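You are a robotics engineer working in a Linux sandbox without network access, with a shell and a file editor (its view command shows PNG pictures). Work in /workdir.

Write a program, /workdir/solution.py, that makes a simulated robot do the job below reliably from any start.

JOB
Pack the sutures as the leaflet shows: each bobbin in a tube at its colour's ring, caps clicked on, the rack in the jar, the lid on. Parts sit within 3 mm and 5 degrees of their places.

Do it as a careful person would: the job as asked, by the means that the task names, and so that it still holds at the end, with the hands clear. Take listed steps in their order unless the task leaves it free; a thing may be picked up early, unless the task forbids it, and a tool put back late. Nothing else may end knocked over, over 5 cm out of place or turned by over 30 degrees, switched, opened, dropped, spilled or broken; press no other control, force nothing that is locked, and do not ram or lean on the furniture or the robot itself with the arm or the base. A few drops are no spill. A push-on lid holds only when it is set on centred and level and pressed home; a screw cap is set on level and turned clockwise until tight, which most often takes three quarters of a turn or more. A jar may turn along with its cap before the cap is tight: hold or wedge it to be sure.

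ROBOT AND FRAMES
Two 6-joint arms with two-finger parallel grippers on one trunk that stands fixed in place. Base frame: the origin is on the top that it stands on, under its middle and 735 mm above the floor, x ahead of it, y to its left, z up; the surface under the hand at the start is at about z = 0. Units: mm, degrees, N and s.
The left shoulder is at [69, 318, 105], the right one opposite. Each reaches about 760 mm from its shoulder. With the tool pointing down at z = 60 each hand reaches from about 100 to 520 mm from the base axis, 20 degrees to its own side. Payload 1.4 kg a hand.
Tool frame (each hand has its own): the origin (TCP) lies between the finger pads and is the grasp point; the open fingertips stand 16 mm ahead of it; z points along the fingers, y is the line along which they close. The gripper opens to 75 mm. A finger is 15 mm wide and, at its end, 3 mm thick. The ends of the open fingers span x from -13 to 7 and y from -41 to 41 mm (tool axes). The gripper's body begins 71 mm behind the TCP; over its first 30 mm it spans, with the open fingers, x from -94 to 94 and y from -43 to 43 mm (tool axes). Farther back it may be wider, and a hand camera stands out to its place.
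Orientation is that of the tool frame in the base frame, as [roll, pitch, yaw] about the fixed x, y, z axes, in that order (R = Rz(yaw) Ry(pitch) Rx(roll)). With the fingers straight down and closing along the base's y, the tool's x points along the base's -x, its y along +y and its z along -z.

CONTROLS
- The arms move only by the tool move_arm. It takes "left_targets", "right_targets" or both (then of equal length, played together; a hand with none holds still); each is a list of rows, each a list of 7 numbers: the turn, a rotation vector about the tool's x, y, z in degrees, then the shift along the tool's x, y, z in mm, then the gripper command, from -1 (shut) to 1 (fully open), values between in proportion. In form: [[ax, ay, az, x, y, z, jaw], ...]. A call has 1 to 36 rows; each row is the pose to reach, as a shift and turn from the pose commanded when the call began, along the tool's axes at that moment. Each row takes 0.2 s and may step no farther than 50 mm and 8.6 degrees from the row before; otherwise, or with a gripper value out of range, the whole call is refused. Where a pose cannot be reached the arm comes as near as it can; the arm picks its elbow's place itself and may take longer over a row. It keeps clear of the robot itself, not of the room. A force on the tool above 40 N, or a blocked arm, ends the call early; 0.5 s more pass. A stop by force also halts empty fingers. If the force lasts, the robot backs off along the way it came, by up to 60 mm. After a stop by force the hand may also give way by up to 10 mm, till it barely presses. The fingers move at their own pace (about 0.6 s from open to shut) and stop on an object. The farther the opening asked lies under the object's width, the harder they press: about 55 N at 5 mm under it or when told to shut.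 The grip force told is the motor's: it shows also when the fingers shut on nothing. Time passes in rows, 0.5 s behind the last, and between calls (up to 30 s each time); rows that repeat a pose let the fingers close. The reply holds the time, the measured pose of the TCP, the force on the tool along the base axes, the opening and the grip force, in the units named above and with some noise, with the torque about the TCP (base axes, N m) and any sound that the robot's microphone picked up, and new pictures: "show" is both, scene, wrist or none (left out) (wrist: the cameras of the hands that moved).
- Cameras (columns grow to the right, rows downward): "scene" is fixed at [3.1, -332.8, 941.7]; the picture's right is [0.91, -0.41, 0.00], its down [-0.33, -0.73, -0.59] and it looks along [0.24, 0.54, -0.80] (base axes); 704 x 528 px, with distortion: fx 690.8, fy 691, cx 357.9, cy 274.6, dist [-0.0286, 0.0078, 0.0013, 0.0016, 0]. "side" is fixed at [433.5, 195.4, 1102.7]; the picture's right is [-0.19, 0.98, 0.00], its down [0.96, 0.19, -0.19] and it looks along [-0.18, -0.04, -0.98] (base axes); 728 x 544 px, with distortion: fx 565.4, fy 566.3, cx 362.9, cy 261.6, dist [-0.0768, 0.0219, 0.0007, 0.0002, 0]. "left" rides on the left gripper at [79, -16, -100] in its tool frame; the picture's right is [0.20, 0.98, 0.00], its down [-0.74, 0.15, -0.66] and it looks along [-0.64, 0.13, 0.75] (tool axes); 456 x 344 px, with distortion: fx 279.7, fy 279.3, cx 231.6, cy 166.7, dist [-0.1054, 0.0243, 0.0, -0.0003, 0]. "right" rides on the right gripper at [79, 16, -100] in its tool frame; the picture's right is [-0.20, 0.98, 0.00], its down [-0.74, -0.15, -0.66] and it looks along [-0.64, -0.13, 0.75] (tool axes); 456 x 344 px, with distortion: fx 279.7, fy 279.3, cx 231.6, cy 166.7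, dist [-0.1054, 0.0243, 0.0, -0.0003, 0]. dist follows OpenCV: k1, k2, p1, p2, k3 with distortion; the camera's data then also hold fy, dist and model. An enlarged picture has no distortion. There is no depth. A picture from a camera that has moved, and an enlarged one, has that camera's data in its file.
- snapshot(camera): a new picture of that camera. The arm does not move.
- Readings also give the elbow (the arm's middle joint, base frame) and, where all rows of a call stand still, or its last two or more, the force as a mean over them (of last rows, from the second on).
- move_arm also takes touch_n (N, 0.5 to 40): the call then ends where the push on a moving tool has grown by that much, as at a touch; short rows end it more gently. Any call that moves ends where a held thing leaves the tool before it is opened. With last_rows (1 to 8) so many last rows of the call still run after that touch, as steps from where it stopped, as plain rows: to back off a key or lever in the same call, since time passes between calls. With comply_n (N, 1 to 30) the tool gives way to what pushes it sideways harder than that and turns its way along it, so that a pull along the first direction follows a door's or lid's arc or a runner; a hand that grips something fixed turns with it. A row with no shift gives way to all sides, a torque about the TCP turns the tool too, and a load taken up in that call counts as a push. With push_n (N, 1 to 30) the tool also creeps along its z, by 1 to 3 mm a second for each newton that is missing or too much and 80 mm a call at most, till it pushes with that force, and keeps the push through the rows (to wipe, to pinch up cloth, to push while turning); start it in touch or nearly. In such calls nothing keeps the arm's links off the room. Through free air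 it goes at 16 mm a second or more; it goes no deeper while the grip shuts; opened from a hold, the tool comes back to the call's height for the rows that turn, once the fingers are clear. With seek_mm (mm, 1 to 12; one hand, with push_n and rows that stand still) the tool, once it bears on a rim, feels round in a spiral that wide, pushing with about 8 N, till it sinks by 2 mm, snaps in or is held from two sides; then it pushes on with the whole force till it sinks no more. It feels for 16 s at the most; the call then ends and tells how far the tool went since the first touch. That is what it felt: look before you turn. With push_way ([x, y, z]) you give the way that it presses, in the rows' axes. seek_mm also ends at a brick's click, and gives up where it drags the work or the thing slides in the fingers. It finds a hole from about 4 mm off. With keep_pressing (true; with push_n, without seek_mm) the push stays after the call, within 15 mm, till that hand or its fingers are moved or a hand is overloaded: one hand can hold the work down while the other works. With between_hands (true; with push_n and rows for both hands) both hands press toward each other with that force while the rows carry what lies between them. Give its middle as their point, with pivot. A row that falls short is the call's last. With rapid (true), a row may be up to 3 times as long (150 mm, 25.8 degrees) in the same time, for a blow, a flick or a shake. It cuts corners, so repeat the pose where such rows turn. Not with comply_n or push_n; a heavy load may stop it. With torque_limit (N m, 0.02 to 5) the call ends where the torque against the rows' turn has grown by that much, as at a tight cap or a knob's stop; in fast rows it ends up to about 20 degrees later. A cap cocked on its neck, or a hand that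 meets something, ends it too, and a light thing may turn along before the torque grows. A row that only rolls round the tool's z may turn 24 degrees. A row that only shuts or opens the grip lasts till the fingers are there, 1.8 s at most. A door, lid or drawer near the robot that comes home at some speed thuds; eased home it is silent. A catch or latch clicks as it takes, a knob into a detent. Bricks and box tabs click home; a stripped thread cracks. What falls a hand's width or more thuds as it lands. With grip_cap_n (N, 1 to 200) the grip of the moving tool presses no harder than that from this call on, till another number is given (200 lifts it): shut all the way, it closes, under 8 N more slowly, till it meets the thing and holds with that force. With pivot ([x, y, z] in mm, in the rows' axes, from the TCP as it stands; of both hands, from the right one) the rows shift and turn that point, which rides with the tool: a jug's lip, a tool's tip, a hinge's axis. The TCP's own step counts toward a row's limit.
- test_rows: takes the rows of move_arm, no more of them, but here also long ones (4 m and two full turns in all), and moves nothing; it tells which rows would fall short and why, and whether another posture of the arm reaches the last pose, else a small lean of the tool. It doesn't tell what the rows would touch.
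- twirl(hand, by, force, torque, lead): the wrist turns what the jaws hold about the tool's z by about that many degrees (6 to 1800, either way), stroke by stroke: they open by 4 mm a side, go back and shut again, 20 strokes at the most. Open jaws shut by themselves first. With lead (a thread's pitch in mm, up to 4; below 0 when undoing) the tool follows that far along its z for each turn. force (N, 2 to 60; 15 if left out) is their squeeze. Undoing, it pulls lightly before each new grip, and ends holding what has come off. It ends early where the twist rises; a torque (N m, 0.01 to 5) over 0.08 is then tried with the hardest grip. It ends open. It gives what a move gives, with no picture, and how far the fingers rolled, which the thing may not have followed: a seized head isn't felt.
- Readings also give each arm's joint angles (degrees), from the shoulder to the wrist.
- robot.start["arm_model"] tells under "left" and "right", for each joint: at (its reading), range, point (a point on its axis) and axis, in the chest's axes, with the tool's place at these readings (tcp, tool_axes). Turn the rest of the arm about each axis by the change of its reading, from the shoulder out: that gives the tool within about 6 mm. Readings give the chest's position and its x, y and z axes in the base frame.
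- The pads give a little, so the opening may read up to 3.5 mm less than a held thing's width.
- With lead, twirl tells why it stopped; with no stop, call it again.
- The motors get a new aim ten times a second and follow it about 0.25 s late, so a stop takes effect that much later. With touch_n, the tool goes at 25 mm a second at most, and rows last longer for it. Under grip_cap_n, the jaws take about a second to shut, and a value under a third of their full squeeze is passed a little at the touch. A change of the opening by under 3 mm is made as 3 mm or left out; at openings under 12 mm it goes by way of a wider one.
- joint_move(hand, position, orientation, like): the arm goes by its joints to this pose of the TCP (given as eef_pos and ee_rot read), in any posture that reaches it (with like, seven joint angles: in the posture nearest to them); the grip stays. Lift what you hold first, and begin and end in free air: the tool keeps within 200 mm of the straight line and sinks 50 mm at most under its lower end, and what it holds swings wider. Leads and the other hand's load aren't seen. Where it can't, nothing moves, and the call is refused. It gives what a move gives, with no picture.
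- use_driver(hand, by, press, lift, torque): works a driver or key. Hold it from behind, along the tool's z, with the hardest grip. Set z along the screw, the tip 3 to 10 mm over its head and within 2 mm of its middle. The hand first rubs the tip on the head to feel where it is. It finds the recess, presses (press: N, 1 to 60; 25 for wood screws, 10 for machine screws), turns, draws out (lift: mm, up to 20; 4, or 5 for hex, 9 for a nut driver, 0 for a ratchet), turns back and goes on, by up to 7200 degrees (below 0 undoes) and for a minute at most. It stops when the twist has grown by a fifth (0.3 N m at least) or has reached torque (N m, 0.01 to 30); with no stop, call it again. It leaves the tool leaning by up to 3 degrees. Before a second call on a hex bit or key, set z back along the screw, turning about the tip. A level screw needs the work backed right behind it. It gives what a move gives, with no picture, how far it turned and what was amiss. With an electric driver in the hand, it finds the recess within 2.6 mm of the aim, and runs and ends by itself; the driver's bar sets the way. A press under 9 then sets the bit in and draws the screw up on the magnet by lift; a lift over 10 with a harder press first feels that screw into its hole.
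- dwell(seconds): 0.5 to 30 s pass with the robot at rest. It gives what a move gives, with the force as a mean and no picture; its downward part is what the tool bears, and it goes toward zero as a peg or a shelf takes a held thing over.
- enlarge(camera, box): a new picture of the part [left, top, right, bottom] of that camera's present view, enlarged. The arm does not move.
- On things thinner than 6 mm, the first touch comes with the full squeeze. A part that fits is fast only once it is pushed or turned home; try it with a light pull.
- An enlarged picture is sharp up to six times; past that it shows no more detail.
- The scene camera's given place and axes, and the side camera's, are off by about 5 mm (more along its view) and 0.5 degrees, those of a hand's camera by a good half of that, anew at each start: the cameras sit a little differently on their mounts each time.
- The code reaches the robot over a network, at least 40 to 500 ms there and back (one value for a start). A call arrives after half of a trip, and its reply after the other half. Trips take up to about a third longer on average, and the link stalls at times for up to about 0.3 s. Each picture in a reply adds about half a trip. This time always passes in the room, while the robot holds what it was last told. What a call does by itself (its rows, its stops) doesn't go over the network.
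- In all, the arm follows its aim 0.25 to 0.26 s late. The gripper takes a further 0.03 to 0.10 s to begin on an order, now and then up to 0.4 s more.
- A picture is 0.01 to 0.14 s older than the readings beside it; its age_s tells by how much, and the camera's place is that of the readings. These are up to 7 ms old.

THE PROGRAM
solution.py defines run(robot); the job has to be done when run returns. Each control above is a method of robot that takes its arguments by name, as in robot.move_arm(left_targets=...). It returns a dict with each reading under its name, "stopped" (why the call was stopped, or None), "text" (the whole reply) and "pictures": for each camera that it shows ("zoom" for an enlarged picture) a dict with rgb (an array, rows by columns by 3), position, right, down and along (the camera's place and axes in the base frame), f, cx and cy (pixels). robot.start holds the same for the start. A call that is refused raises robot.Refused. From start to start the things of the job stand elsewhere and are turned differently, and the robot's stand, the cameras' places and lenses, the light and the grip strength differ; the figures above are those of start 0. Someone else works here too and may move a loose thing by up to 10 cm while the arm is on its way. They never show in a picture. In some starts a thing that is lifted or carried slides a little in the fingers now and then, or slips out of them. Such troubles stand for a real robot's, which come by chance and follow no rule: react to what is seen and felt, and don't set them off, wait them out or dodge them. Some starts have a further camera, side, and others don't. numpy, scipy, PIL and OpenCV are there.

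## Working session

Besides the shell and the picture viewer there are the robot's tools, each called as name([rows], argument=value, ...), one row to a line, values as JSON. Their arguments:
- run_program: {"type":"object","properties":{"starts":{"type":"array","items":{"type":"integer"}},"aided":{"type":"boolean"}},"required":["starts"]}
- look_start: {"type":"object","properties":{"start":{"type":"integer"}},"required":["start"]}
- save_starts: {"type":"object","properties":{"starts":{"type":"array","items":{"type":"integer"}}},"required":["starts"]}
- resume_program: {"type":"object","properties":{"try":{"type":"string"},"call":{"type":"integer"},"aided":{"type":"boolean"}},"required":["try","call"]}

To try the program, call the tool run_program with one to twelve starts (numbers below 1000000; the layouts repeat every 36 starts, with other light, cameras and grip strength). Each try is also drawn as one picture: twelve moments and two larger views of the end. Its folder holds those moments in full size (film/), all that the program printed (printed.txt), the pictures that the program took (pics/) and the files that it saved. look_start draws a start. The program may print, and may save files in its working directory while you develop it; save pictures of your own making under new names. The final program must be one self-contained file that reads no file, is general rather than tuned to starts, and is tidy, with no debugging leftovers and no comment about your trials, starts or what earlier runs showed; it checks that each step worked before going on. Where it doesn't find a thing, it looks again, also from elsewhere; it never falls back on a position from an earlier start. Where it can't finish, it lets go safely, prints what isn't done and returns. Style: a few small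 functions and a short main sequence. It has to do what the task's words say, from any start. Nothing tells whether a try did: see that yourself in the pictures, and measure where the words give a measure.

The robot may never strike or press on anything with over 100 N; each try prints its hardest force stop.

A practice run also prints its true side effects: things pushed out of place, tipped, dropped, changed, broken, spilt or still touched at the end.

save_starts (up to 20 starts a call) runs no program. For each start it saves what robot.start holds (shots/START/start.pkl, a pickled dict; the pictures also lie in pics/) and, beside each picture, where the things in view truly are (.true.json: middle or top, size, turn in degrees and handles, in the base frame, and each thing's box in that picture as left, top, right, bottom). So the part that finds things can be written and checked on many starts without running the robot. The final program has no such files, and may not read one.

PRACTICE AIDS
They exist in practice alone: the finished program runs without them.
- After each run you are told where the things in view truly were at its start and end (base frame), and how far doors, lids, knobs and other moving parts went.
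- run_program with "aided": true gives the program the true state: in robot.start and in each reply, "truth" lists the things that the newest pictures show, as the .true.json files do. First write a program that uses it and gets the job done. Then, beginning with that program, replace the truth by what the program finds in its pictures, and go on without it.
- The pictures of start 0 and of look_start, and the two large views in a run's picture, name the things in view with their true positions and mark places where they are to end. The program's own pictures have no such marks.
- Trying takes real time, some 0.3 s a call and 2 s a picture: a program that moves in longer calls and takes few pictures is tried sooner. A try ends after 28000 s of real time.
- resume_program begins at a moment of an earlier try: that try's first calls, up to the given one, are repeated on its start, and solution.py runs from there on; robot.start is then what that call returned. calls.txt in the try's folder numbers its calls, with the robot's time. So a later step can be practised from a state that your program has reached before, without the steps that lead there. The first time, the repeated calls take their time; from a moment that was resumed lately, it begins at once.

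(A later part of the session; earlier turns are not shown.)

```bash
cd /workdir; for s in 205 3 24 8; do echo == $s; grep -h "FORCED\|RECOVER\|STANCES\|TRUE\|EXAMINED\|PICK\|RETRIEVED\|TROUBLE\|stopped" runs/025_start$s/log.txt | sed 's/np.float64//g; s/np.complex128//g' | cut -c1-260; done > /tmp/o.txt; wc /tmp/o.txt; grep -v "STANCES\|RECOVER forced" /tmp/o.txt | cut -c1-220 | head -130
```

```text
  275  5539 38303 /tmp/o.txt
== 205
[148  477.7] FORCED DROP tube [406. 295. 153.]
[157  515.6] TRUE [('e tube', [392.0, 358.0, 9.0], 90, 34.0), ('be cap', [252.0, 39.0, 12.0], 0, -17.0)]
[157  515.6] EXAMINED (394+359j) [((0.62), 'fallen tube', [379.0, 380.0, 2.0], 124), ((0.25), 'tube', [398.0, 353.0, -0.0], 0), ((0.48), 'fallen tube', [405.0, 340.0, 2.0], -56)]
[157  515.6] PICK fallen tube cost 2.29 tilt -25 az 124
[168  542.3] RETRIEVED tube held
[242  668.5] FORCED DROP tube [542. 313. 171.]
[251  691.0] TRUE [('e tube', [488.0, 327.0, 27.0], 53, 32.0), ('be cap', [252.0, 39.0, 12.0], 0, -17.0)]
[251  691.0] EXAMINED (580+363j) [((0.12), 'tube', [563.0, 396.0, 1.0], 0), ((0.47), 'fallen tube', [594.0, 386.0, -1.0], 94), ((0.55), 'fallen tube', [600.0, 338.0, 1.0], -90)]
[251  691.0] PICK fallen tube cost inf tilt -35 az -90
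[251  691.0] PICK fallen tube cost inf tilt -30 az -90
[251  691.0] RETRIEVED tube FAILED the fallen tube is out of reach
[262  712.6] FORCED DROP tube [283. 218. 157.]
[272  755.1] TRUE [('e tube', [317.0, 289.0, 9.0], 90, -14.0), ('e tube', [488.0, 327.0, 27.0], 53, 31.0), ('be cap', [252.0, 39.0, 12.0], 0, -17.0)]
[272  755.1] EXAMINED (317+289j) [((0.63), 'fallen tube', [325.0, 314.0, 1.0], 76), ((0.17), 'tube', [316.0, 279.0, 0.0], 0), ((0.53), 'fallen tube', [313.0, 265.0, 1.0], -104)]
[272  755.1] PICK fallen tube cost 2.46 tilt -25 az 76
[283  780.4] RETRIEVED tube held
[409  995.6] FORCED DROP bobbin [304. 248. 157.]
[420 1034.7] TRUE [('bobbin', [321.0, 188.0, 38.0], 0, -171.0), ('e tube', [489.0, 330.0, 27.0], 55, 30.0), ('bobbin', [293.0, 282.0, 30.0], 0, -97.0), ('be cap', [252.0, 39.0, 12.0], 0, -17.0)]
[420 1034.7] EXAMINED (294+283j) [((0.32), 'fallen bobbin', [304.0, 283.0, 1.0], 175), ((0.87), 'bobbin', [294.0, 283.0, -0.0], 0), ((0.32), 'fallen bobbin', [344.0, 280.0, 1.0], -5)]
[420 1034.7] RETRIEVED bobbin standing
[453 1094.9] FORCED DROP bobbin [332. 493. 157.]
[462 1131.1] TRUE [('bobbin', [115.0, 519.0, 6.0], 90, -137.0), ('bobbin', [321.0, 188.0, 38.0], 0, -171.0), ('e tube', [489.0, 330.0, 27.0], 55, 30.0), ('bobbin', [304.0, 216.0, 38.0], 0, -154.0), ('be cap', [252.0, 39.
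[462 1131.1] EXAMINED (270+472j) [((0.26), 'fallen bobbin', [253.0, 503.0, 1.0], 57), ((0.33), 'bobbin', [244.0, 440.0, 25.0], 0), ((0.25), 'fallen bobbin', [231.0, 470.0, 1.0], -123)]
[466 1144.9] TRUE [('bobbin', [115.0, 519.0, 6.0], 90, -137.0), ('bobbin', [321.0, 188.0, 38.0], 0, -171.0), ('e tube', [489.0, 330.0, 27.0], 55, 30.0), ('bobbin', [304.0, 216.0, 38.0], 0, -154.0), ('be cap', [252.0, 39.
[466 1144.9] EXAMINED (441+475j) [((0.19), 'bobbin', [439.0, 495.0, 1.0], 0), ((0.36), 'fallen bobbin', [442.0, 496.0, 2.0], 87), ((0.37), 'fallen bobbin', [440.0, 457.0, 1.0], -93)]
[470 1160.0] TRUE [('bobbin', [115.0, 519.0, 6.0], 90, -137.0), ('bobbin', [321.0, 188.0, 38.0], 0, -171.0), ('e tube', [489.0, 330.0, 27.0], 55, 30.0), ('bobbin', [304.0, 216.0, 38.0], 0, -154.0), ('be cap', [252.0, 39.
[470 1160.0] EXAMINED (293+544j) [((0.39), 'fallen bobbin', [333.0, 533.0, 1.0], 58), ((0.21), 'bobbin', [301.0, 558.0, 1.0], 0), ((0.38), 'fallen bobbin', [312.0, 499.0, 1.0], -122)]
[489 1232.5] TRUE [('bobbin', [115.0, 519.0, 6.0], 90, -137.0), ('bobbin', [321.0, 188.0, 38.0], 0, -171.0), ('e tube', [489.0, 330.0, 27.0], 55, 30.0), ('bobbin', [304.0, 216.0, 38.0], 0, -154.0), ('be cap', [252.0, 39.
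[489 1232.5] EXAMINED (115+524j) [((0.71), 'fallen bobbin', [101.0, 538.0, 1.0], 133), ((0.28), 'bobbin', [133.0, 503.0, 1.0], 0), ((0.71), 'fallen bobbin', [128.0, 508.0, 1.0], -47)]
[489 1232.5] PICK fallen bobbin cost 2.17 tilt -25 az 133
[506 1260.6] RETRIEVED bobbin held
[510 1273.1] RECOVER the tube is not where it was
[516 1285.1] RECOVER the tube is not where it was
[522 1296.9] RECOVER the tube is not where it was
[528 1308.5] RECOVER the tube is not where it was
[534 1320.1] RECOVER the tube is not where it was
== 3
[151  466.3] FORCED DROP tube [458. 191. 174.]
[160  500.2] TRUE [('e tube', [469.0, 248.0, 36.0], 90, 71.0), ('be cap', [203.0, 24.0, 12.0], 0, 19.0)]
[160  500.2] EXAMINED (488+240j) [((0.35), 'fallen tube', [520.0, 221.0, 2.0], 88), ((0.33), 'tube', [454.0, 230.0, 27.0], 0), ((0.39), 'fallen tube', [518.0, 171.0, 2.0], -92)]
[172  550.8] TRUE [('e tube', [469.0, 248.0, 36.0], 90, 71.0), ('be cap', [203.0, 24.0, 12.0], 0, 19.0)]
[172  550.8] EXAMINED (635+330j) [((0.28), 'tube', [597.0, 303.0, 1.0], 0), ((0.5), 'fallen tube', [602.0, 356.0, 1.0], 98), ((0.47), 'fallen tube', [607.0, 307.0, 1.0], -84)]
[176  560.0] TRUE [('e tube', [469.0, 248.0, 36.0], 90, 71.0), ('be cap', [203.0, 24.0, 12.0], 0, 19.0)]
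[176  560.0] EXAMINED (453+63j) [((0.24), 'fallen tube', [465.0, 74.0, -1.0], 72), ((0.09), 'tube', [419.0, 75.0, 1.0], 0), ((0.24), 'fallen tube', [451.0, 28.0, -1.0], -108)]
[180  568.5] TRUE [('e tube', [469.0, 248.0, 36.0], 90, 71.0), ('be cap', [203.0, 24.0, 12.0], 0, 19.0)]
[180  568.5] EXAMINED (560+241j) [((0.43), 'fallen tube', [549.0, 265.0, 1.0], 91), ((0.29), 'tube', [541.0, 268.0, 0.0], 0), ((0.5), 'fallen tube', [551.0, 216.0, -1.0], -88)]
[184  576.1] TRUE [('e tube', [469.0, 248.0, 36.0], 90, 71.0), ('be cap', [203.0, 24.0, 12.0], 0, 19.0)]
[184  576.1] EXAMINED (508+209j) [((0.24), 'fallen tube', [521.0, 215.0, 1.0], 68), ((0.34), 'tube', [487.0, 238.0, 1.0], 0), ((0.31), 'fallen tube', [501.0, 171.0, 3.0], -110)]
[188  583.2] TRUE [('e tube', [469.0, 248.0, 36.0], 90, 71.0), ('be cap', [203.0, 24.0, 12.0], 0, 19.0)]
[188  583.2] EXAMINED (703+26j) [((0.22), 'tube', [693.0, 14.0, 1.0], 0), ((0.26), 'fallen tube', [686.0, 20.0, 0.0], 66), ((0.22), 'fallen tube', [662.0, -21.0, 2.0], -114)]
[192  591.2] TRUE [('e tube', [469.0, 248.0, 36.0], 90, 71.0), ('be cap', [203.0, 24.0, 12.0], 0, 19.0)]
[192  591.2] EXAMINED (533+288j) [((0.44), 'fallen tube', [507.0, 291.0, 1.0], 91), ((0.17), 'tube', [560.0, 290.0, 2.0], 0), ((0.4), 'fallen tube', [509.0, 241.0, 1.0], -89)]
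[232  694.3] TRUE [('e tube', [469.0, 248.0, 36.0], 90, 71.0), ('be cap', [203.0, 24.0, 12.0], 0, 19.0)]
[232  694.3] EXAMINED (724+437j) [((0.47), 'fallen tube', [721.0, 464.0, 1.0], 110), ((0.16), 'tube', [724.0, 471.0, 1.0], 0), ((0.41), 'fallen tube', [736.0, 419.0, -1.0], -79)]
[236  703.1] TRUE [('e tube', [469.0, 248.0, 36.0], 90, 71.0), ('be cap', [203.0, 24.0, 12.0], 0, 19.0)]
[236  703.1] EXAMINED (658-143j) [((0.2), 'tube', [692.0, -163.0, 1.0], 0), ((0.54), 'fallen tube', [698.0, -172.0, -0.0], 57), ((0.4), 'fallen tube', [669.0, -212.0, 1.0], -123)]
[236  703.1] PICK fallen tube cost inf tilt -35 az 57
[236  703.1] PICK fallen tube cost inf tilt -30 az 57
[236  703.1] RETRIEVED tube FAILED the fallen tube is out of reach
[262  740.1] FORCED DROP tube [297. 151.  10.]
[278  763.0] FORCED DROP tube [314. 107. 161.]
[287  803.4] TRUE [('e tube', [344.0, 194.0, 9.0], 90, 10.0), ('e tube', [469.0, 248.0, 36.0], 90, 71.0), ('be cap', [203.0, 24.0, 12.0], 0, 19.0)]
[287  803.4] EXAMINED (273+195j) [((0.36), 'fallen tube', [289.0, 212.0, -0.0], 75), ((0.21), 'tube', [295.0, 210.0, 26.0], 0), ((0.33), 'fallen tube', [278.0, 166.0, -2.0], -105)]
[291  821.7] TRUE [('e tube', [344.0, 194.0, 9.0], 90, 10.0), ('e tube', [469.0, 248.0, 36.0], 90, 71.0), ('be cap', [203.0, 24.0, 12.0], 0, 19.0)]
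[291  821.7] EXAMINED (345+191j) [((0.6), 'fallen tube', [341.0, 217.0, 1.0], 100), ((0.12), 'tube', [348.0, 180.0, 1.0], 0), ((0.42), 'fallen tube', [349.0, 170.0, 2.0], -80)]
[291  821.7] PICK fallen tube cost inf tilt -35 az 100
[291  821.7] PICK fallen tube cost 2.83 tilt -10 az 100
[291  821.7] RETRIEVED tube FAILED there is no room for the fallen tube
[387  959.9] FORCED DROP bobbin [305. 152. 157.]
[396  994.0] TRUE [('e tube', [331.0, 192.0, 9.0], 90, 9.0), ('e tube', [469.0, 248.0, 36.0], 90, 71.0), ('bobbin', [319.0, 189.0, 21.0], 82, 77.0), ('be cap', [203.0, 24.0, 12.0], 0, 19.0)]
[396  994.0] EXAMINED (388+61j) [((0.24), 'fallen bobbin', [399.0, 54.0, 0.0], 141), ((0.2), 'bobbin', [384.0, 72.0, 27.0], 0), ((0.2), 'fallen bobbin', [429.0, 30.0, 1.0], -38)]
[400 1010.0] TRUE [('e tube', [331.0, 192.0, 9.0], 90, 9.0), ('e tube', [469.0, 248.0, 36.0], 90, 71.0), ('bobbin', [319.0, 189.0, 21.0], 82, 77.0), ('be cap', [203.0, 24.0, 12.0], 0, 19.0)]
[400 1010.0] EXAMINED (246+81j) [((0.3), 'fallen bobbin', [268.0, 71.0, 2.0], 111), ((0.16), 'bobbin', [261.0, 81.0, 1.0], 0), ((0.26), 'fallen bobbin', [282.0, 33.0, 2.0], -69)]
[418 1074.1] TRUE [('e tube', [331.0, 192.0, 9.0], 90, 9.0), ('e tube', [469.0, 248.0, 36.0], 90, 71.0), ('bobbin', [319.0, 189.0, 21.0], 82, 77.0), ('be cap', [203.0, 24.0, 12.0], 0, 19.0)]
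[418 1074.1] EXAMINED (476+145j) [((0.34), 'fallen bobbin', [443.0, 172.0, 3.0], 88), ((0.43), 'bobbin', [511.0, 170.0, 27.0], 0), ((0.35), 'fallen bobbin', [442.0, 132.0, 3.0], -91)]
[422 1087.0] TRUE [('e tube', [331.0, 192.0, 9.0], 90, 9.0), ('e tube', [469.0, 248.0, 36.0], 90, 71.0), ('bobbin', [319.0, 189.0, 21.0], 82, 77.0), ('be cap', [203.0, 24.0, 12.0], 0, 19.0)]
[422 1087.0] EXAMINED (442+158j) [((0.26), 'fallen bobbin', [443.0, 169.0, 1.0], 89), ((0.36), 'bobbin', [464.0, 189.0, 27.0], 0), ((0.29), 'fallen bobbin', [442.0, 132.0, 1.0], -91)]
[426 1099.7] TRUE [('e tube', [331.0, 192.0, 9.0], 90, 9.0), ('e tube', [469.0, 248.0, 36.0], 90, 71.0), ('bobbin', [319.0, 189.0, 21.0], 82, 77.0), ('be cap', [203.0, 24.0, 12.0], 0, 19.0)]
[426 1099.7] EXAMINED (512+246j) [((0.46), 'fallen bobbin', [526.0, 219.0, -0.0], 91), ((0.28), 'bobbin', [537.0, 268.0, 2.0], 0), ((0.44), 'fallen bobbin', [526.0, 177.0, 0.0], -89)]
[430 1112.3] TRUE [('e tube', [331.0, 192.0, 9.0], 90, 9.0), ('e tube', [469.0, 248.0, 36.0], 90, 71.0), ('bobbin', [319.0, 189.0, 21.0], 82, 77.0), ('be cap', [203.0, 24.0, 12.0], 0, 19.0)]
[430 1112.3] EXAMINED (446+222j) [((0.29), 'fallen bobbin', [445.0, 199.0, 1.0], 89), ((0.13), 'bobbin', [448.0, 246.0, 27.0], 0), ((0.28), 'fallen bobbin', [444.0, 159.0, 0.0], -91)]
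[434 1123.8] TRUE [('e tube', [331.0, 192.0, 9.0], 90, 9.0), ('e tube', [469.0, 248.0, 36.0], 90, 71.0), ('bobbin', [319.0, 189.0, 21.0], 82, 77.0), ('be cap', [203.0, 24.0, 12.0], 0, 19.0)]
[434 1123.8] EXAMINED (600+148j) [((0.59), 'fallen bobbin', [585.0, 139.0, 2.0], 71), ((0.18), 'bobbin', [561.0, 167.0, 27.0], 0), ((0.57), 'fallen bobbin', [572.0, 101.0, 2.0], -109)]
[434 1123.8] PICK fallen bobbin cost inf tilt -35 az 71
[434 1123.8] PICK fallen bobbin cost inf tilt -30 az 71
[434 1123.8] RETRIEVED bobbin FAILED the fallen bobbin is out of reach
[470 1174.7] FORCED DROP bobbin [239. 433. 157.]
[479 1209.0] TRUE [('e tube', [331.0, 192.0, 9.0], 90, 9.0), ('e tube', [469.0, 248.0, 36.0], 90, 71.0), ('bobbin', [319.0, 189.0, 21.0], 82, 77.0), ('bobbin', [290.0, 210.0, 38.0], 0, -32.0), ('bobbin', [100.0, 398.0, 6
[479 1209.0] EXAMINED (291+379j) [((0.29), 'fallen bobbin', [272.0, 409.0, 0.0], 106), ((0.41), 'bobbin', [249.0, 398.0, 25.0], 0), ((0.27), 'fallen bobbin', [284.0, 371.0, 1.0], -74)]
[502 1289.6] TRUE [('e tube', [331.0, 192.0, 9.0], 90, 9.0), ('e tube', [469.0, 248.0, 36.0], 90, 71.0), ('bobbin', [319.0, 189.0, 21.0], 82, 77.0), ('bobbin', [290.0, 210.0, 38.0], 0, -32.0), ('bobbin', [100.0, 398.0, 6
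[502 1289.6] EXAMINED (482+140j) [((0.37), 'fallen bobbin', [511.0, 163.0, 1.0], 89), ((0.42), 'bobbin', [515.0, 170.0, 27.0], 0), ((0.37), 'fallen bobbin', [511.0, 123.0, 1.0], -91)]
[506 1302.7] TRUE [('e tube', [331.0, 192.0, 9.0], 90, 9.0), ('e tube', [469.0, 248.0, 36.0], 90, 71.0), ('bobbin', [319.0, 189.0, 21.0], 82, 77.0), ('bobbin', [290.0, 210.0, 38.0], 0, -32.0), ('bobbin', [100.0, 398.0, 6
[506 1302.7] EXAMINED (447+225j) [((0.29), 'fallen bobbin', [441.0, 250.0, 1.0], 161), ((0.26), 'bobbin', [461.0, 267.0, 27.0], 0), ((0.27), 'fallen bobbin', [479.0, 237.0, 1.0], -19)]
[510 1321.7] TRUE [('e tube', [331.0, 192.0, 9.0], 90, 9.0), ('e tube', [469.0, 248.0, 36.0], 90, 71.0), ('bobbin', [319.0, 189.0, 21.0], 82, 77.0), ('bobbin', [290.0, 210.0, 38.0], 0, -32.0), ('bobbin', [100.0, 398.0, 6
[510 1321.7] EXAMINED (450+341j) [((0.34), 'fallen bobbin', [450.0, 358.0, 1.0], 89), ((0.18), 'bobbin', [442.0, 374.0, 1.0], 0), ((0.35), 'fallen bobbin', [449.0, 318.0, 1.0], -91)]
[514 1335.0] TRUE [('e tube', [331.0, 192.0, 9.0], 90, 9.0), ('e tube', [469.0, 248.0, 36.0], 90, 71.0), ('bobbin', [319.0, 189.0, 21.0], 82, 77.0), ('bobbin', [290.0, 210.0, 38.0], 0, -32.0), ('bobbin', [100.0, 398.0, 6
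[514 1335.0] EXAMINED (483+379j) [((0.52), 'fallen bobbin', [522.0, 375.0, 0.0], 90), ((0.4), 'bobbin', [524.0, 380.0, 1.0], 0), ((0.49), 'fallen bobbin', [523.0, 335.0, -0.0], -90)]
[514 1335.0] PICK fallen bobbin cost inf tilt -35 az 90
[514 1335.0] PICK fallen bobbin cost 2.34 tilt 5 az 90
[515 1343.0]    l 32rows last[-83.43   1.13 114.39  -0.31] pos[570.1 382.1 128.6] F[-4.4 -1.  -2.2] open 26.1 gf 0.1  {'stopped': 'stopped in row 29 (left hand): the force on the tool passed its limit at 40 N (the readin
[524 1364.0] TRUE [('e tube', [331.0, 192.0, 9.0], 90, 9.0), ('e tube', [469.0, 248.0, 36.0], 90, 71.0), ('bobbin', [319.0, 189.0, 21.0], 82, 77.0), ('bobbin', [290.0, 210.0, 38.0], 0, -32.0), ('bobbin', [100.0, 398.0, 6
[524 1364.0] EXAMINED (616+387j) [((0.5), 'fallen bobbin', [634.0, 389.0, 1.0], 5), ((0.38), 'bobbin', [608.0, 386.0, 0.0], 0), ((0.48), 'fallen bobbin', [592.0, 385.0, 1.0], -175)]
[524 1364.0] PICK fallen bobbin cost inf tilt -35 az 5
[524 1364.0] PICK fallen bobbin cost inf tilt -30 az 5
[524 1364.0] RETRIEVED bobbin FAILED the fallen bobbin is out of reach
[537 1386.0] FORCED DROP bobbin [244. 179. 159.]
[546 1420.8] TRUE [('e tube', [331.0, 192.0, 9.0], 90, 9.0), ('bobbin', [254.0, 247.0, 12.0], 103, 30.0), ('e tube', [469.0, 248.0, 36.0], 90, 71.0), ('bobbin', [319.0, 189.0, 21.0], 82, 77.0), ('bobbin', [290.0, 210.0, 
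[546 1420.8] EXAMINED (252+245j) [((0.56), 'fallen bobbin', [248.0, 264.0, -2.0], 105), ((0.41), 'bobbin', [243.0, 215.0, 27.0], 0), ((0.54), 'fallen bobbin', [258.0, 225.0, -3.0], -75)]
[546 1420.8] PICK fallen bobbin cost inf tilt -35 az 105
[546 1420.8] PICK fallen bobbin cost inf tilt -30 az 105
[546 1420.8] RETRIEVED bobbin FAILED the fallen bobbin is out of reach
[557 1441.3] FORCED DROP cap [265. 101. 157.]
[566 1476.2] TRUE [('e tube', [331.0, 192.0, 9.0], 90, 9.0), ('bobbin', [254.0, 247.0, 12.0], 103, 30.0), ('e tube', [469.0, 248.0, 36.0], 90, 71.0), ('bobbin', [319.0, 189.0, 21.0], 82, 77.0), ('bobbin', [290.0, 210.0, 
[566 1476.2] EXAMINED (241+59j) [((0.39), 'fallen cap', [233.0, 82.0, 0.0], 100), ((0.76), 'cap', [240.0, 59.0, 3.0], 0), ((0.48), 'fallen cap^', [239.0, 60.0, 3.0], 0), ((0.31), 'fallen cap', [236.0, 76.0, 0.0], -81)]
[566 1476.2] RETRIEVED cap standing
[569 1488.5] RECOVER the cap is not where it was
[582 1508.7] FORCED DROP cap [300. 112. 160.]
[591 1546.0] TRUE [('e tube', [331.0, 192.0, 9.0], 90, 9.0), ('bobbin', [254.0, 247.0, 12.0], 103, 30.0), ('e tube', [469.0, 248.0, 36.0], 90, 71.0), ('bobbin', [319.0, 189.0, 21.0], 82, 77.0), ('bobbin', [290.0, 210.0, 
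[591 1546.0] EXAMINED (261+148j) [((0.41), 'fallen cap', [259.0, 147.0, 1.0], 54), ((0.42), 'fallen cap^', [258.0, 148.0, 3.0], 0), ((0.43), 'cap', [256.0, 149.0, 28.0], 0), ((0.34), 'fallen cap', [255.0, 145.0, 1.0], -1
[596 1565.7] TRUE [('e tube', [331.0, 192.0, 9.0], 90, 9.0), ('bobbin', [254.0, 247.0, 12.0], 103, 30.0), ('e tube', [469.0, 248.0, 36.0], 90, 71.0), ('bobbin', [319.0, 189.0, 21.0], 82, 77.0), ('bobbin', [290.0, 210.0, 
[596 1565.7] EXAMINED (328+201j) [((0.35), 'fallen cap', [288.0, 237.0, 1.0], 71), ((0.3), 'fallen cap^', [330.0, 168.0, 2.0], 0), ((0.42), 'cap', [332.0, 167.0, 1.0], 0), ((0.27), 'fallen cap', [286.0, 231.0, 2.0], -109
[600 1582.7] TRUE [('e tube', [331.0, 192.0, 9.0], 90, 9.0), ('bobbin', [254.0, 247.0, 12.0], 103, 30.0), ('e tube', [469.0, 248.0, 36.0], 90, 71.0), ('bobbin', [319.0, 189.0, 21.0], 82, 77.0), ('bobbin', [290.0, 210.0, 
[600 1582.7] EXAMINED (280+138j) [((0.27), 'fallen cap', [308.0, 144.0, 1.0], 147), ((0.35), 'fallen cap^', [255.0, 148.0, 1.0], 0), ((0.46), 'cap', [258.0, 149.0, 26.0], 0), ((0.32), 'fallen cap', [312.0, 140.0, 1.0], -
[604 1601.8] TRUE [('e tube', [331.0, 192.0, 9.0], 90, 9.0), ('bobbin', [254.0, 247.0, 12.0], 103, 30.0), ('e tube', [469.0, 248.0, 36.0], 90, 71.0), ('bobbin', [319.0, 189.0, 21.0], 82, 77.0), ('bobbin', [290.0, 210.0, 
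[604 1601.8] EXAMINED (337+167j) [((0.42), 'fallen cap', [323.0, 178.0, 1.0], 167), ((0.31), 'fallen cap^', [335.0, 166.0, 2.0], 0), ((0.45), 'cap', [310.0, 179.0, 27.0], 0), ((0.4), 'fallen cap', [330.0, 176.0, 1.0], -1
[608 1618.4] TRUE [('e tube', [331.0, 192.0, 9.0], 90, 9.0), ('bobbin', [254.0, 247.0, 12.0], 103, 30.0), ('e tube', [469.0, 248.0, 36.0], 90, 71.0), ('bobbin', [319.0, 189.0, 21.0], 82, 77.0), ('bobbin', [290.0, 210.0, 
[608 1618.4] EXAMINED (228+80j) [((0.36), 'fallen cap', [232.0, 87.0, 1.0], 106), ((0.18), 'fallen cap^', [263.0, 74.0, 1.0], 0), ((0.29), 'cap', [263.0, 74.0, 2.0], 0), ((0.24), 'fallen cap', [235.0, 81.0, 0.0], -72)]
[613 1638.1] TRUE [('e tube', [331.0, 192.0, 9.0], 90, 9.0), ('bobbin', [254.0, 247.0, 12.0], 103, 30.0), ('e tube', [469.0, 248.0, 36.0], 90, 71.0), ('bobbin', [319.0, 189.0, 21.0], 82, 77.0), ('bobbin', [290.0, 210.0, 
[613 1638.1] EXAMINED (314+145j) [((0.39), 'fallen cap', [339.0, 169.0, 1.0], 9), ((0.4), 'fallen cap^', [284.0, 145.0, 1.0], 0), ((0.44), 'cap', [287.0, 143.0, -1.0], 0), ((0.41), 'fallen cap', [332.0, 166.0, 1.0], -171
```

```bash
cd /workdir; grep -v "STANCES\|RECOVER forced" /tmp/o.txt | sed -n '/== 24/,$p' | grep -v TRUE | cut -c1-200; sed -n '/^\[506/,/^\[516/p' runs/025_start205/log.txt | cut -c1-200
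```

```text
== 24
[134  395.2] FORCED DROP tube [415. -44. 165.]
[153  468.8] EXAMINED (490+148j) [((0.24), 'tube', [498.0, 106.0, 2.0], 0), ((0.51), 'fallen tube', [463.0, 143.0, 1.0], 135), ((0.51), 'fallen tube', [495.0, 106.0, 2.0], -48)]
[153  468.8] PICK fallen tube cost inf tilt -35 az -48
[153  468.8] PICK fallen tube cost inf tilt -30 az -48
[153  468.8] RETRIEVED tube FAILED the fallen tube is out of reach
[172  495.8] FORCED DROP tube [ 365. -266.   22.]
[195  525.1] FORCED DROP tube [318. -87. 149.]
[219  610.2] EXAMINED (489+148j) [((0.38), 'tube', [450.0, 120.0, -0.0], 0), ((0.53), 'fallen tube', [466.0, 143.0, 2.0], 133), ((0.52), 'fallen tube', [498.0, 105.0, 2.0], -49)]
[219  610.2] PICK fallen tube cost inf tilt -35 az 133
[219  610.2] PICK fallen tube cost inf tilt -30 az 133
[219  610.2] RETRIEVED tube FAILED the fallen tube is out of reach
[307  723.6]    r  8rows last[ -7.76  -0.89 -32.06  -1.  ] pos[ 178.9 -236.    95.6] F[-0.8 -0.3 -1.3] open 0.0 gf 34.0  {'stopped': 'stopped in row 7 (right hand): the held thing left the tool; the c
[307  723.6] RECOVER stopped in row 7 (right hand): the held thing left the tool; the commanded pose is now the measured one
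[316  750.5] EXAMINED (156-196j) [((0.4), 'fallen bobbin', [188.0, -183.0, 1.0], 121), ((0.63), 'bobbin', [178.0, -230.0, 27.0], 0), ((0.42), 'fallen bobbin', [208.0, -218.0, 2.0], -60)]
[316  750.5] RETRIEVED bobbin standing
[327  768.3] FORCED DROP bobbin [ 262. -214.  160.]
[337  802.9] EXAMINED (177-167j) [((0.48), 'fallen bobbin', [217.0, -204.0, 1.0], 29), ((0.38), 'bobbin', [143.0, -159.0, 26.0], 0), ((0.49), 'fallen bobbin', [182.0, -224.0, 1.0], -151)]
[343  822.6] EXAMINED (196-201j) [((0.52), 'fallen bobbin', [224.0, -198.0, 0.0], 29), ((0.34), 'bobbin', [178.0, -215.0, 26.0], 0), ((0.5), 'fallen bobbin', [189.0, -218.0, 1.0], -151)]
[343  822.6] PICK fallen bobbin cost inf tilt -35 az 29
[343  822.6] PICK fallen bobbin cost 1.28 tilt 0 az 29
[343  822.6] RETRIEVED bobbin FAILED there is no room for the fallen bobbin
[355  839.2] RECOVER the fingers have missed the bobbin
[373  863.5] RECOVER the fingers have missed the bobbin
[381  879.9] RECOVER the bobbin is not where it was
[391  894.2] RECOVER the fingers have missed the bobbin
[407  915.8] RECOVER the fingers have missed the bobbin
[426  940.5] RECOVER the fingers have missed the bobbin
[444  964.5] RECOVER the fingers have missed the bobbin
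== 8
[156  456.2] FORCED DROP tube [431. 332. 158.]
[165  488.0] EXAMINED (507+331j) [((0.57), 'fallen tube', [508.0, 355.0, 2.0], 88), ((0.25), 'tube', [543.0, 339.0, 1.0], 0), ((0.49), 'fallen tube', [507.0, 305.0, 1.0], -92)]
[165  488.0] PICK fallen tube cost inf tilt -35 az 88
[165  488.0] PICK fallen tube cost 1.64 tilt 0 az 268
[165  488.0] RETRIEVED tube FAILED there is no room for the fallen tube
[177  508.9] FORCED DROP tube [327. 186. 156.]
[204  605.5] EXAMINED (463+242j) [((0.25), 'fallen tube', [467.0, 267.0, 0.0], 167), ((0.45), 'tube', [437.0, 274.0, 25.0], 0), ((0.15), 'fallen tube', [514.0, 255.0, -1.0], -15)]
[208  619.0] EXAMINED (527+239j) [((0.44), 'fallen tube', [541.0, 233.0, 1.0], 89), ((0.43), 'tube', [546.0, 237.0, -0.0], 0), ((0.5), 'fallen tube', [541.0, 184.0, -0.0], -92)]
[208  619.0] PICK fallen tube cost inf tilt -35 az -92
[208  619.0] PICK fallen tube cost 2.26 tilt 0 az 88
[208  619.0] RETRIEVED tube FAILED there is no room for the fallen tube
[219  637.3] FORCED DROP tube [329. 141. 171.]
[228  675.6] EXAMINED (339+228j) [((0.23), 'tube', [300.0, 201.0, 1.0], 0), ((0.55), 'fallen tube', [330.0, 250.0, 0.0], 113), ((0.42), 'fallen tube', [349.0, 206.0, 1.0], -67)]
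[228  675.6] PICK fallen tube cost 3.22 tilt -25 az 113
[240  701.3] RETRIEVED tube held
[361  896.1] FORCED DROP bobbin [274. 295. 155.]
[372  933.2] EXAMINED (272+370j) [((0.79), 'fallen bobbin', [275.0, 389.0, -0.0], 83), ((0.29), 'bobbin', [282.0, 389.0, 1.0], 0), ((0.8), 'fallen bobbin', [271.0, 348.0, -1.0], -97)]
[372  933.2] PICK fallen bobbin cost inf tilt -35 az -97
[372  933.2] PICK fallen bobbin cost 1.95 tilt 0 az 83
[398 1018.7] EXAMINED (341-2j) [((0.79), 'fallen bobbin', [358.0, 8.0, 0.0], 38), ((0.35), 'bobbin', [321.0, -24.0, 1.0], 0), ((0.78), 'fallen bobbin', [326.0, -17.0, 1.0], -142)]
[398 1018.7] PICK fallen bobbin cost 3.6 tilt -25 az 38
[412 1049.8] RETRIEVED bobbin held
[416 1061.0] RECOVER the tube is not where it was
[422 1077.6] RECOVER the tube is not where it was
[428 1094.4] RECOVER the tube is not where it was
[434 1110.9] RECOVER the tube is not where it was
[440 1127.2] RECOVER the tube is not where it was
[446 1143.7] RECOVER the tube is not where it was
[487 1213.4] FORCED DROP bobbin [227. 228.  46.]
[502 1239.1] FORCED DROP bobbin [236. 181. 157.]
[506 1260.6]  fit fallen bobbin pic506 share 0.68 at[100.7 535.7  25.3] lean[ 0.1 -0.2] moved[ 0.   0.3  0.1 -0.   0.   0. ] TRUTH-fit[ 13.3 -15.7  -0.3] tilt 90
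[506 1260.6] RETRIEVED bobbin held
[506 1260.6] MOVE left bobbin to tube cost 1.41 tilt 65 az 180 0 drop 36
[507 1267.7]    l 29rows last[264.55 -91.92 -42.43  -1.  ] pos[314.4 431.2 195.7] F[1.9 0.  1.9] open 10.5 gf 42.6  
[508 1273.1]    l 23rows last[251.88 -78.59 -90.48  -1.  ] pos[259.6 160.8 157.7] F[ 1.  -1.4  0.5] open 10.5 gf 42.4  
[509 1273.1]  fit bobbin pic509 share 0.47 at[273.  160.5 102.8] lean[-0.1 -0. ] moved[ 0.1 -0.1  0.6  0.1 -0.2 -0.2] TRUTH-fit[-3.   0.5 -0.8] tilt 179
[509 1273.1]  fit bobbin pic509 share 0.50 at[273.9 160.7  95. ] lean[ 0.2 -0.2] moved[ 0.3 -0.1 -0.6  0.   0.1 -0. ] TRUTH-fit[-4.   0.4  7. ] tilt 179
[510 1273.1]  fit rack pic510 share 0.72 at[289.9 187.8   0.5] lean[ 0.1 -0. ] moved[-0.8  0.6  0.5  0.1  0.   0. ] TRUTH-fit[-1.   1.2 -0.5] tilt 0
[510 1273.1]  fit tube pic510 share 0.00 at[272.7 159.5   4.6] lean[0.4 0. ] moved[ 0.  0.  0.  0. -0.  0.] TRUTH-fit[ 0.1  1.5 -0.6] tilt 0
[510 1273.1] RECOVER the tube is not where it was
[511 1275.2]    l  1rows last[ 0.  0.  0. -1.] pos[259.6 160.8 157.7] F[ 0.  -1.9  1. ] open 10.5 gf 41.9  
[512 1279.8]    l 19rows last[-46.6  -96.85 -47.54  -1.  ] pos[236.1  63.4 219.6] F[-2.   0.2 -0.7] open 10.5 gf 42.1  
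[513 1279.8]  fit rack pic513 share 0.80 at[290.3 188.3   0.3] lean[0.  0.2] moved[-0.5 -0.   0.1 -0.1  0.2  0.2] TRUTH-fit[-1.3  0.5 -0.3] tilt 0
[513 1279.8] MOVE left bobbin to tube cost 1.41 tilt 65 az 180 0 drop 36
[514 1285.1]    l 19rows last[15.99 99.63 58.88 -1.  ] pos[259.4 160.8 158.7] F[ 0.  -0.7  1.4] open 10.5 gf 42.4  
[515 1285.1]  fit bobbin pic515 share 0.44 at[272.8 161.  103.5] lean[ 0.1 -0.5] moved[ 0.   0.1  0.3  0.  -0.  -0.1] TRUTH-fit[-2.9  0.2 -0.5] tilt 179
[515 1285.1]  fit bobbin pic515 share 0.52 at[273.2 161.1  96. ] lean[-0.7 -0.5] moved[ 0.2 -0.  -0.  -0.  -0.   0. ] TRUTH-fit[-2.8  0.2  7. ] tilt 179
[516 1285.1]  fit rack pic516 share 0.71 at[289.9 187.6   0.7] lean[-0. -0.] moved[-0.8  0.6  0.5  0.  -0.  -0. ] TRUTH-fit[-0.9  1.5 -0.7] tilt 0
```

View /workdir/runs/025_start24/film.png

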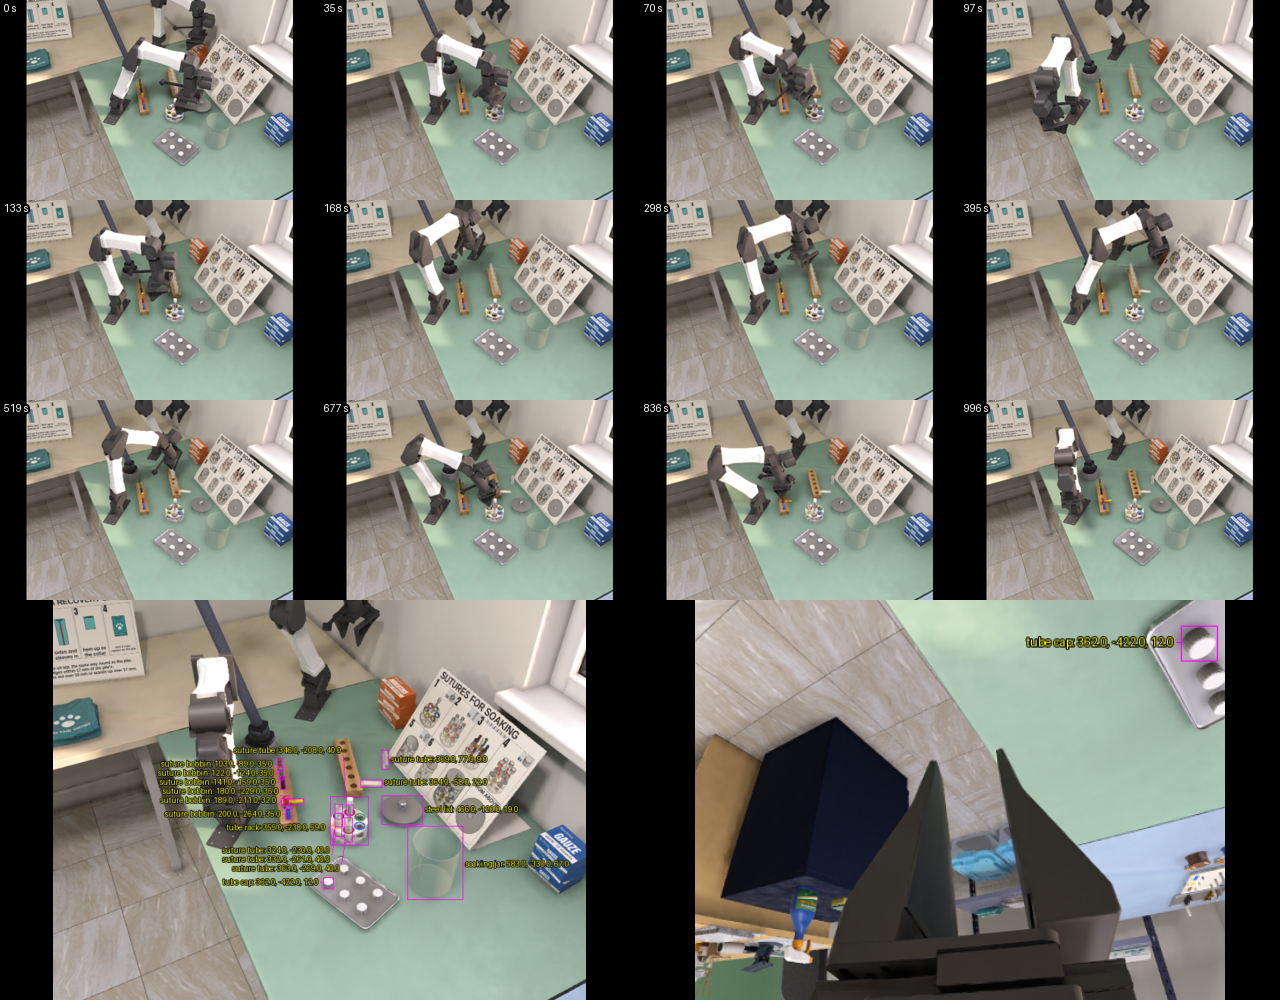

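```bash
cd /workdir; grep -h STANCES runs/025_start8/log.txt runs/025_start24/log.txt | sed 's/np.float64//g; s/np.complex128//g' | cut -c1-330 | head -14; cat dev/v2.py; cd dev; python v2.py 3 1 025_start205:509,510 025_start8:415,416,181,183
```

```text
[161  469.7] STANCES 0 [(0.49, 'fallen tube', (507+331j), (1.0)), (0.47, 'fallen tube', (508+331j), (1.0)), (0.36, 'fallen tube', (538+282j), (1.0)), (0.35, 'tube', (517+246j), (1.0)), (0.35, 'fallen tube', (555+309j), (1.0)), (0.34, 'tube', (506+264j), (27.0)), (0.33, 'fallen tube', (558+258j), (1.0)), (0.32, 'fallen tube', (49
[182  523.8] STANCES 0 [(0.4, 'fallen tube', (239+214j), (1.0)), (0.37, 'fallen tube', (241+213j), (1.0)), (0.35, 'fallen tube', (309+111j), (1.0)), (0.34, 'fallen tube', (250+213j), (1.0)), (0.34, 'fallen tube', (328+170j), (1.0)), (0.33, 'fallen tube', (256+211j), (1.0)), (0.33, 'fallen tube', (328+166j), (1.0)), (0.33, 'falle
[200  563.0] STANCES 150 [(0.54, 'fallen tube', (463+242j), (1.0)), (0.51, 'fallen tube', (466+240j), (1.0)), (0.51, 'tube', (527+239j), (27.0)), (0.5, 'fallen tube', (463+241j), (1.0)), (0.5, 'tube', (591+233j), (1.0)), (0.47, 'fallen tube', (458+242j), (1.0)), (0.47, 'fallen tube', (190+7j), (1.0)), (0.46, 'fallen tube', (252+
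[224  651.8] STANCES 0 [(0.45, 'fallen tube', (339+228j), (1.0)), (0.41, 'fallen tube', (339+227j), (1.0)), (0.39, 'fallen tube', (270+221j), (1.0)), (0.38, 'fallen tube', (276+221j), (1.0)), (0.38, 'fallen tube', (270+222j), (1.0)), (0.38, 'fallen tube', (277+222j), (1.0)), (0.36, 'fallen tube', (338+227j), (1.0)), (0.36, 'fall
[366  909.4] STANCES 0 [(0.66, 'fallen bobbin', (272+370j), (1.0)), (0.63, 'fallen bobbin', (268+368j), (1.0)), (0.63, 'fallen bobbin', (275+369j), (1.0)), (0.61, 'fallen bobbin', (269+368j), (1.0)), (0.51, 'fallen bobbin', (269+367j), (1.0)), (0.46, 'fallen bobbin', (272+369j), (1.0)), (0.44, 'bobbin', (185+361j), (27.0)), (0.4
[394  999.6] STANCES 0 [(0.77, 'fallen bobbin', (341-2j), (1.0)), (0.71, 'fallen bobbin', (341-3j), (1.0)), (0.62, 'fallen bobbin', (338+1j), (1.0)), (0.56, 'fallen bobbin', (340+2j), (1.0)), (0.53, 'fallen bobbin', (337+2j), (1.0)), (0.49, 'fallen bobbin', (340+7j), (1.0)), (0.44, 'fallen bobbin', (398+70j), (1.0)), (0.43, 'fal
[139  407.6] STANCES 0 [(0.39, 'tube', (278+8j), (27.0)), (0.39, 'fallen tube', (455-94j), (1.0)), (0.37, 'tube', (267+42j), (1.0)), (0.36, 'fallen tube', (451-96j), (1.0)), (0.35, 'fallen tube', (465-89j), (1.0)), (0.35, 'fallen tube', (456-94j), (1.0)), (0.34, 'fallen tube', (457-94j), (1.0)), (0.33, 'fallen tube', (458-92j), 
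[149  433.8] STANCES 150 [(0.65, 'fallen tube', (490+148j), (1.0)), (0.62, 'fallen tube', (497+148j), (1.0)), (0.61, 'fallen tube', (489+146j), (1.0)), (0.53, 'fallen tube', (263+109j), (1.0)), (0.53, 'fallen tube', (499+149j), (1.0)), (0.53, 'fallen tube', (616-51j), (1.0)), (0.51, 'fallen tube', (239+145j), (1.0)), (0.51, 'fal
[200  538.8] STANCES 0 [(0.38, 'fallen tube', (362-58j), (1.0)), (0.37, 'fallen tube', (340-139j), (1.0)), (0.36, 'fallen tube', (346-136j), (1.0)), (0.35, 'tube', (328-99j), (27.0)), (0.33, 'fallen tube', (448-101j), (1.0)), (0.33, 'fallen tube', (354-226j), (1.0)), (0.32, 'fallen tube', (340-141j), (1.0)), (0.32, 'tube', (341-
[215  574.6] STANCES 150 [(0.6, 'fallen tube', (489+148j), (1.0)), (0.59, 'fallen tube', (491+149j), (1.0)), (0.57, 'fallen tube', (587+75j), (1.0)), (0.53, 'fallen tube', (475+130j), (1.0)), (0.53, 'fallen tube', (262+108j), (1.0)), (0.53, 'fallen tube', (239+148j), (1.0)), (0.52, 'fallen tube', (331-95j), (1.0)), (0.51, 'falle
[312  733.2] STANCES 0 [(0.42, 'bobbin', (156-196j), (27.0)), (0.39, 'fallen bobbin', (183-273j), (1.0)), (0.39, 'fallen bobbin', (151-222j), (1.0)), (0.35, 'fallen bobbin', (305-266j), (1.0)), (0.33, 'fallen bobbin', (303-264j), (1.0)), (0.32, 'fallen bobbin', (309-273j), (1.0)), (0.32, 'fallen bobbin', (193-205j), (1.0)), (0.3
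[332  781.1] STANCES 0 [(0.5, 'fallen bobbin', (177-167j), (1.0)), (0.49, 'fallen bobbin', (196-201j), (1.0)), (0.48, 'fallen bobbin', (311-217j), (1.0)), (0.43, 'fallen bobbin', (182-207j), (1.0)), (0.42, 'fallen bobbin', (177-170j), (1.0)), (0.42, 'bobbin', (209-265j), (27.0)), (0.42, 'fallen bobbin', (190-200j), (1.0)), (0.42
from v1 import *
# usage: v2.py cols scale run:id,id run:id ...   (suffix n on scale: no fits)
ims=[]
for a in sys.argv[3:]:
    r,ids=a.split(':');S=state(r)
    ims+=[drawn(S,int(i),float(sys.argv[2].rstrip('n')),not sys.argv[2].endswith('n')) for i in ids.split(',')]
cv2.imwrite('/workdir/view/a.png',mont(ims,int(sys.argv[1])))Traceback (most recent call last):
  File "/workdir/dev/v2.py", line 6, in <module>
    ims+=[drawn(S,int(i),float(sys.argv[2].rstrip('n')),not sys.argv[2].endswith('n')) for i in ids.split(',')]
          ~~~~~^^^^^^^^^^^^^^^^^^^^^^^^^^^^^^^^^^^^^^^^^^^^^^^^^^^^^^^^^^^^^^^^^^^^^^^
  File "/workdir/dev/v1.py", line 11, in drawn
    sh=S['shots'][i];im=cv2.resize(sh['rgb'][...,::-1],None,fx=scale,fy=scale,interpolation=cv2.INTER_CUBIC)
       ~~~~~~~~~~^^^
  File "/workdir/dev/v1.py", line 5, in __getitem__
    v=dict.__getitem__(s,k)
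KeyError: 181
```

```bash
cd /workdir; sed -n '/^\[177/,/^\[183/p' runs/025_start8/log.txt | cut -c1-120; cd dev; python v2.py 3 1 025_start205:509,510 025_start8:415,416,180,182
```

```text
[177  508.9]    l 22rows last[  87.64  -68.22 -126.77   -0.33] pos[313.2 187.4 228.4] F[ 2.6 -0.4  2.3] open 25.1 gf 0.1
[177  508.9] FORCED DROP tube [327. 186. 156.]
[177  508.9] RECOVER forced drop
[178  510.1]    l  1rows last[ 0. -0.  0. -1.] pos[313.2 187.3 228.4] F[ 0.3 -0.2 -0.3] open 0.0 gf 42.2  
[179  515.5]    l 19rows last[66.26 83.91 47.8   1.  ] pos[228.8 226.4 158.1] F[1.8 0.  1.3] open 75.0 gf 0.1  
[181  523.8]    l 34rows last[-88.2    7.03   4.01   1.  ] pos[304.8 190.  184.1] F[ 0.6 -1.3  0.7] open 75.0 gf 0.0  
[182  523.8] STANCES 0 [(0.4, 'fallen tube', np.complex128(239+214j), np.float64(1.0)), (0.37, 'fallen tube', np.complex
[183  536.6]    l 25rows last[-179.35   -9.39  -41.81    1.  ] pos[138.5 108.5 180.4] F[ 0.9  0.8 -0.9] open 75.0 gf 0.0
```

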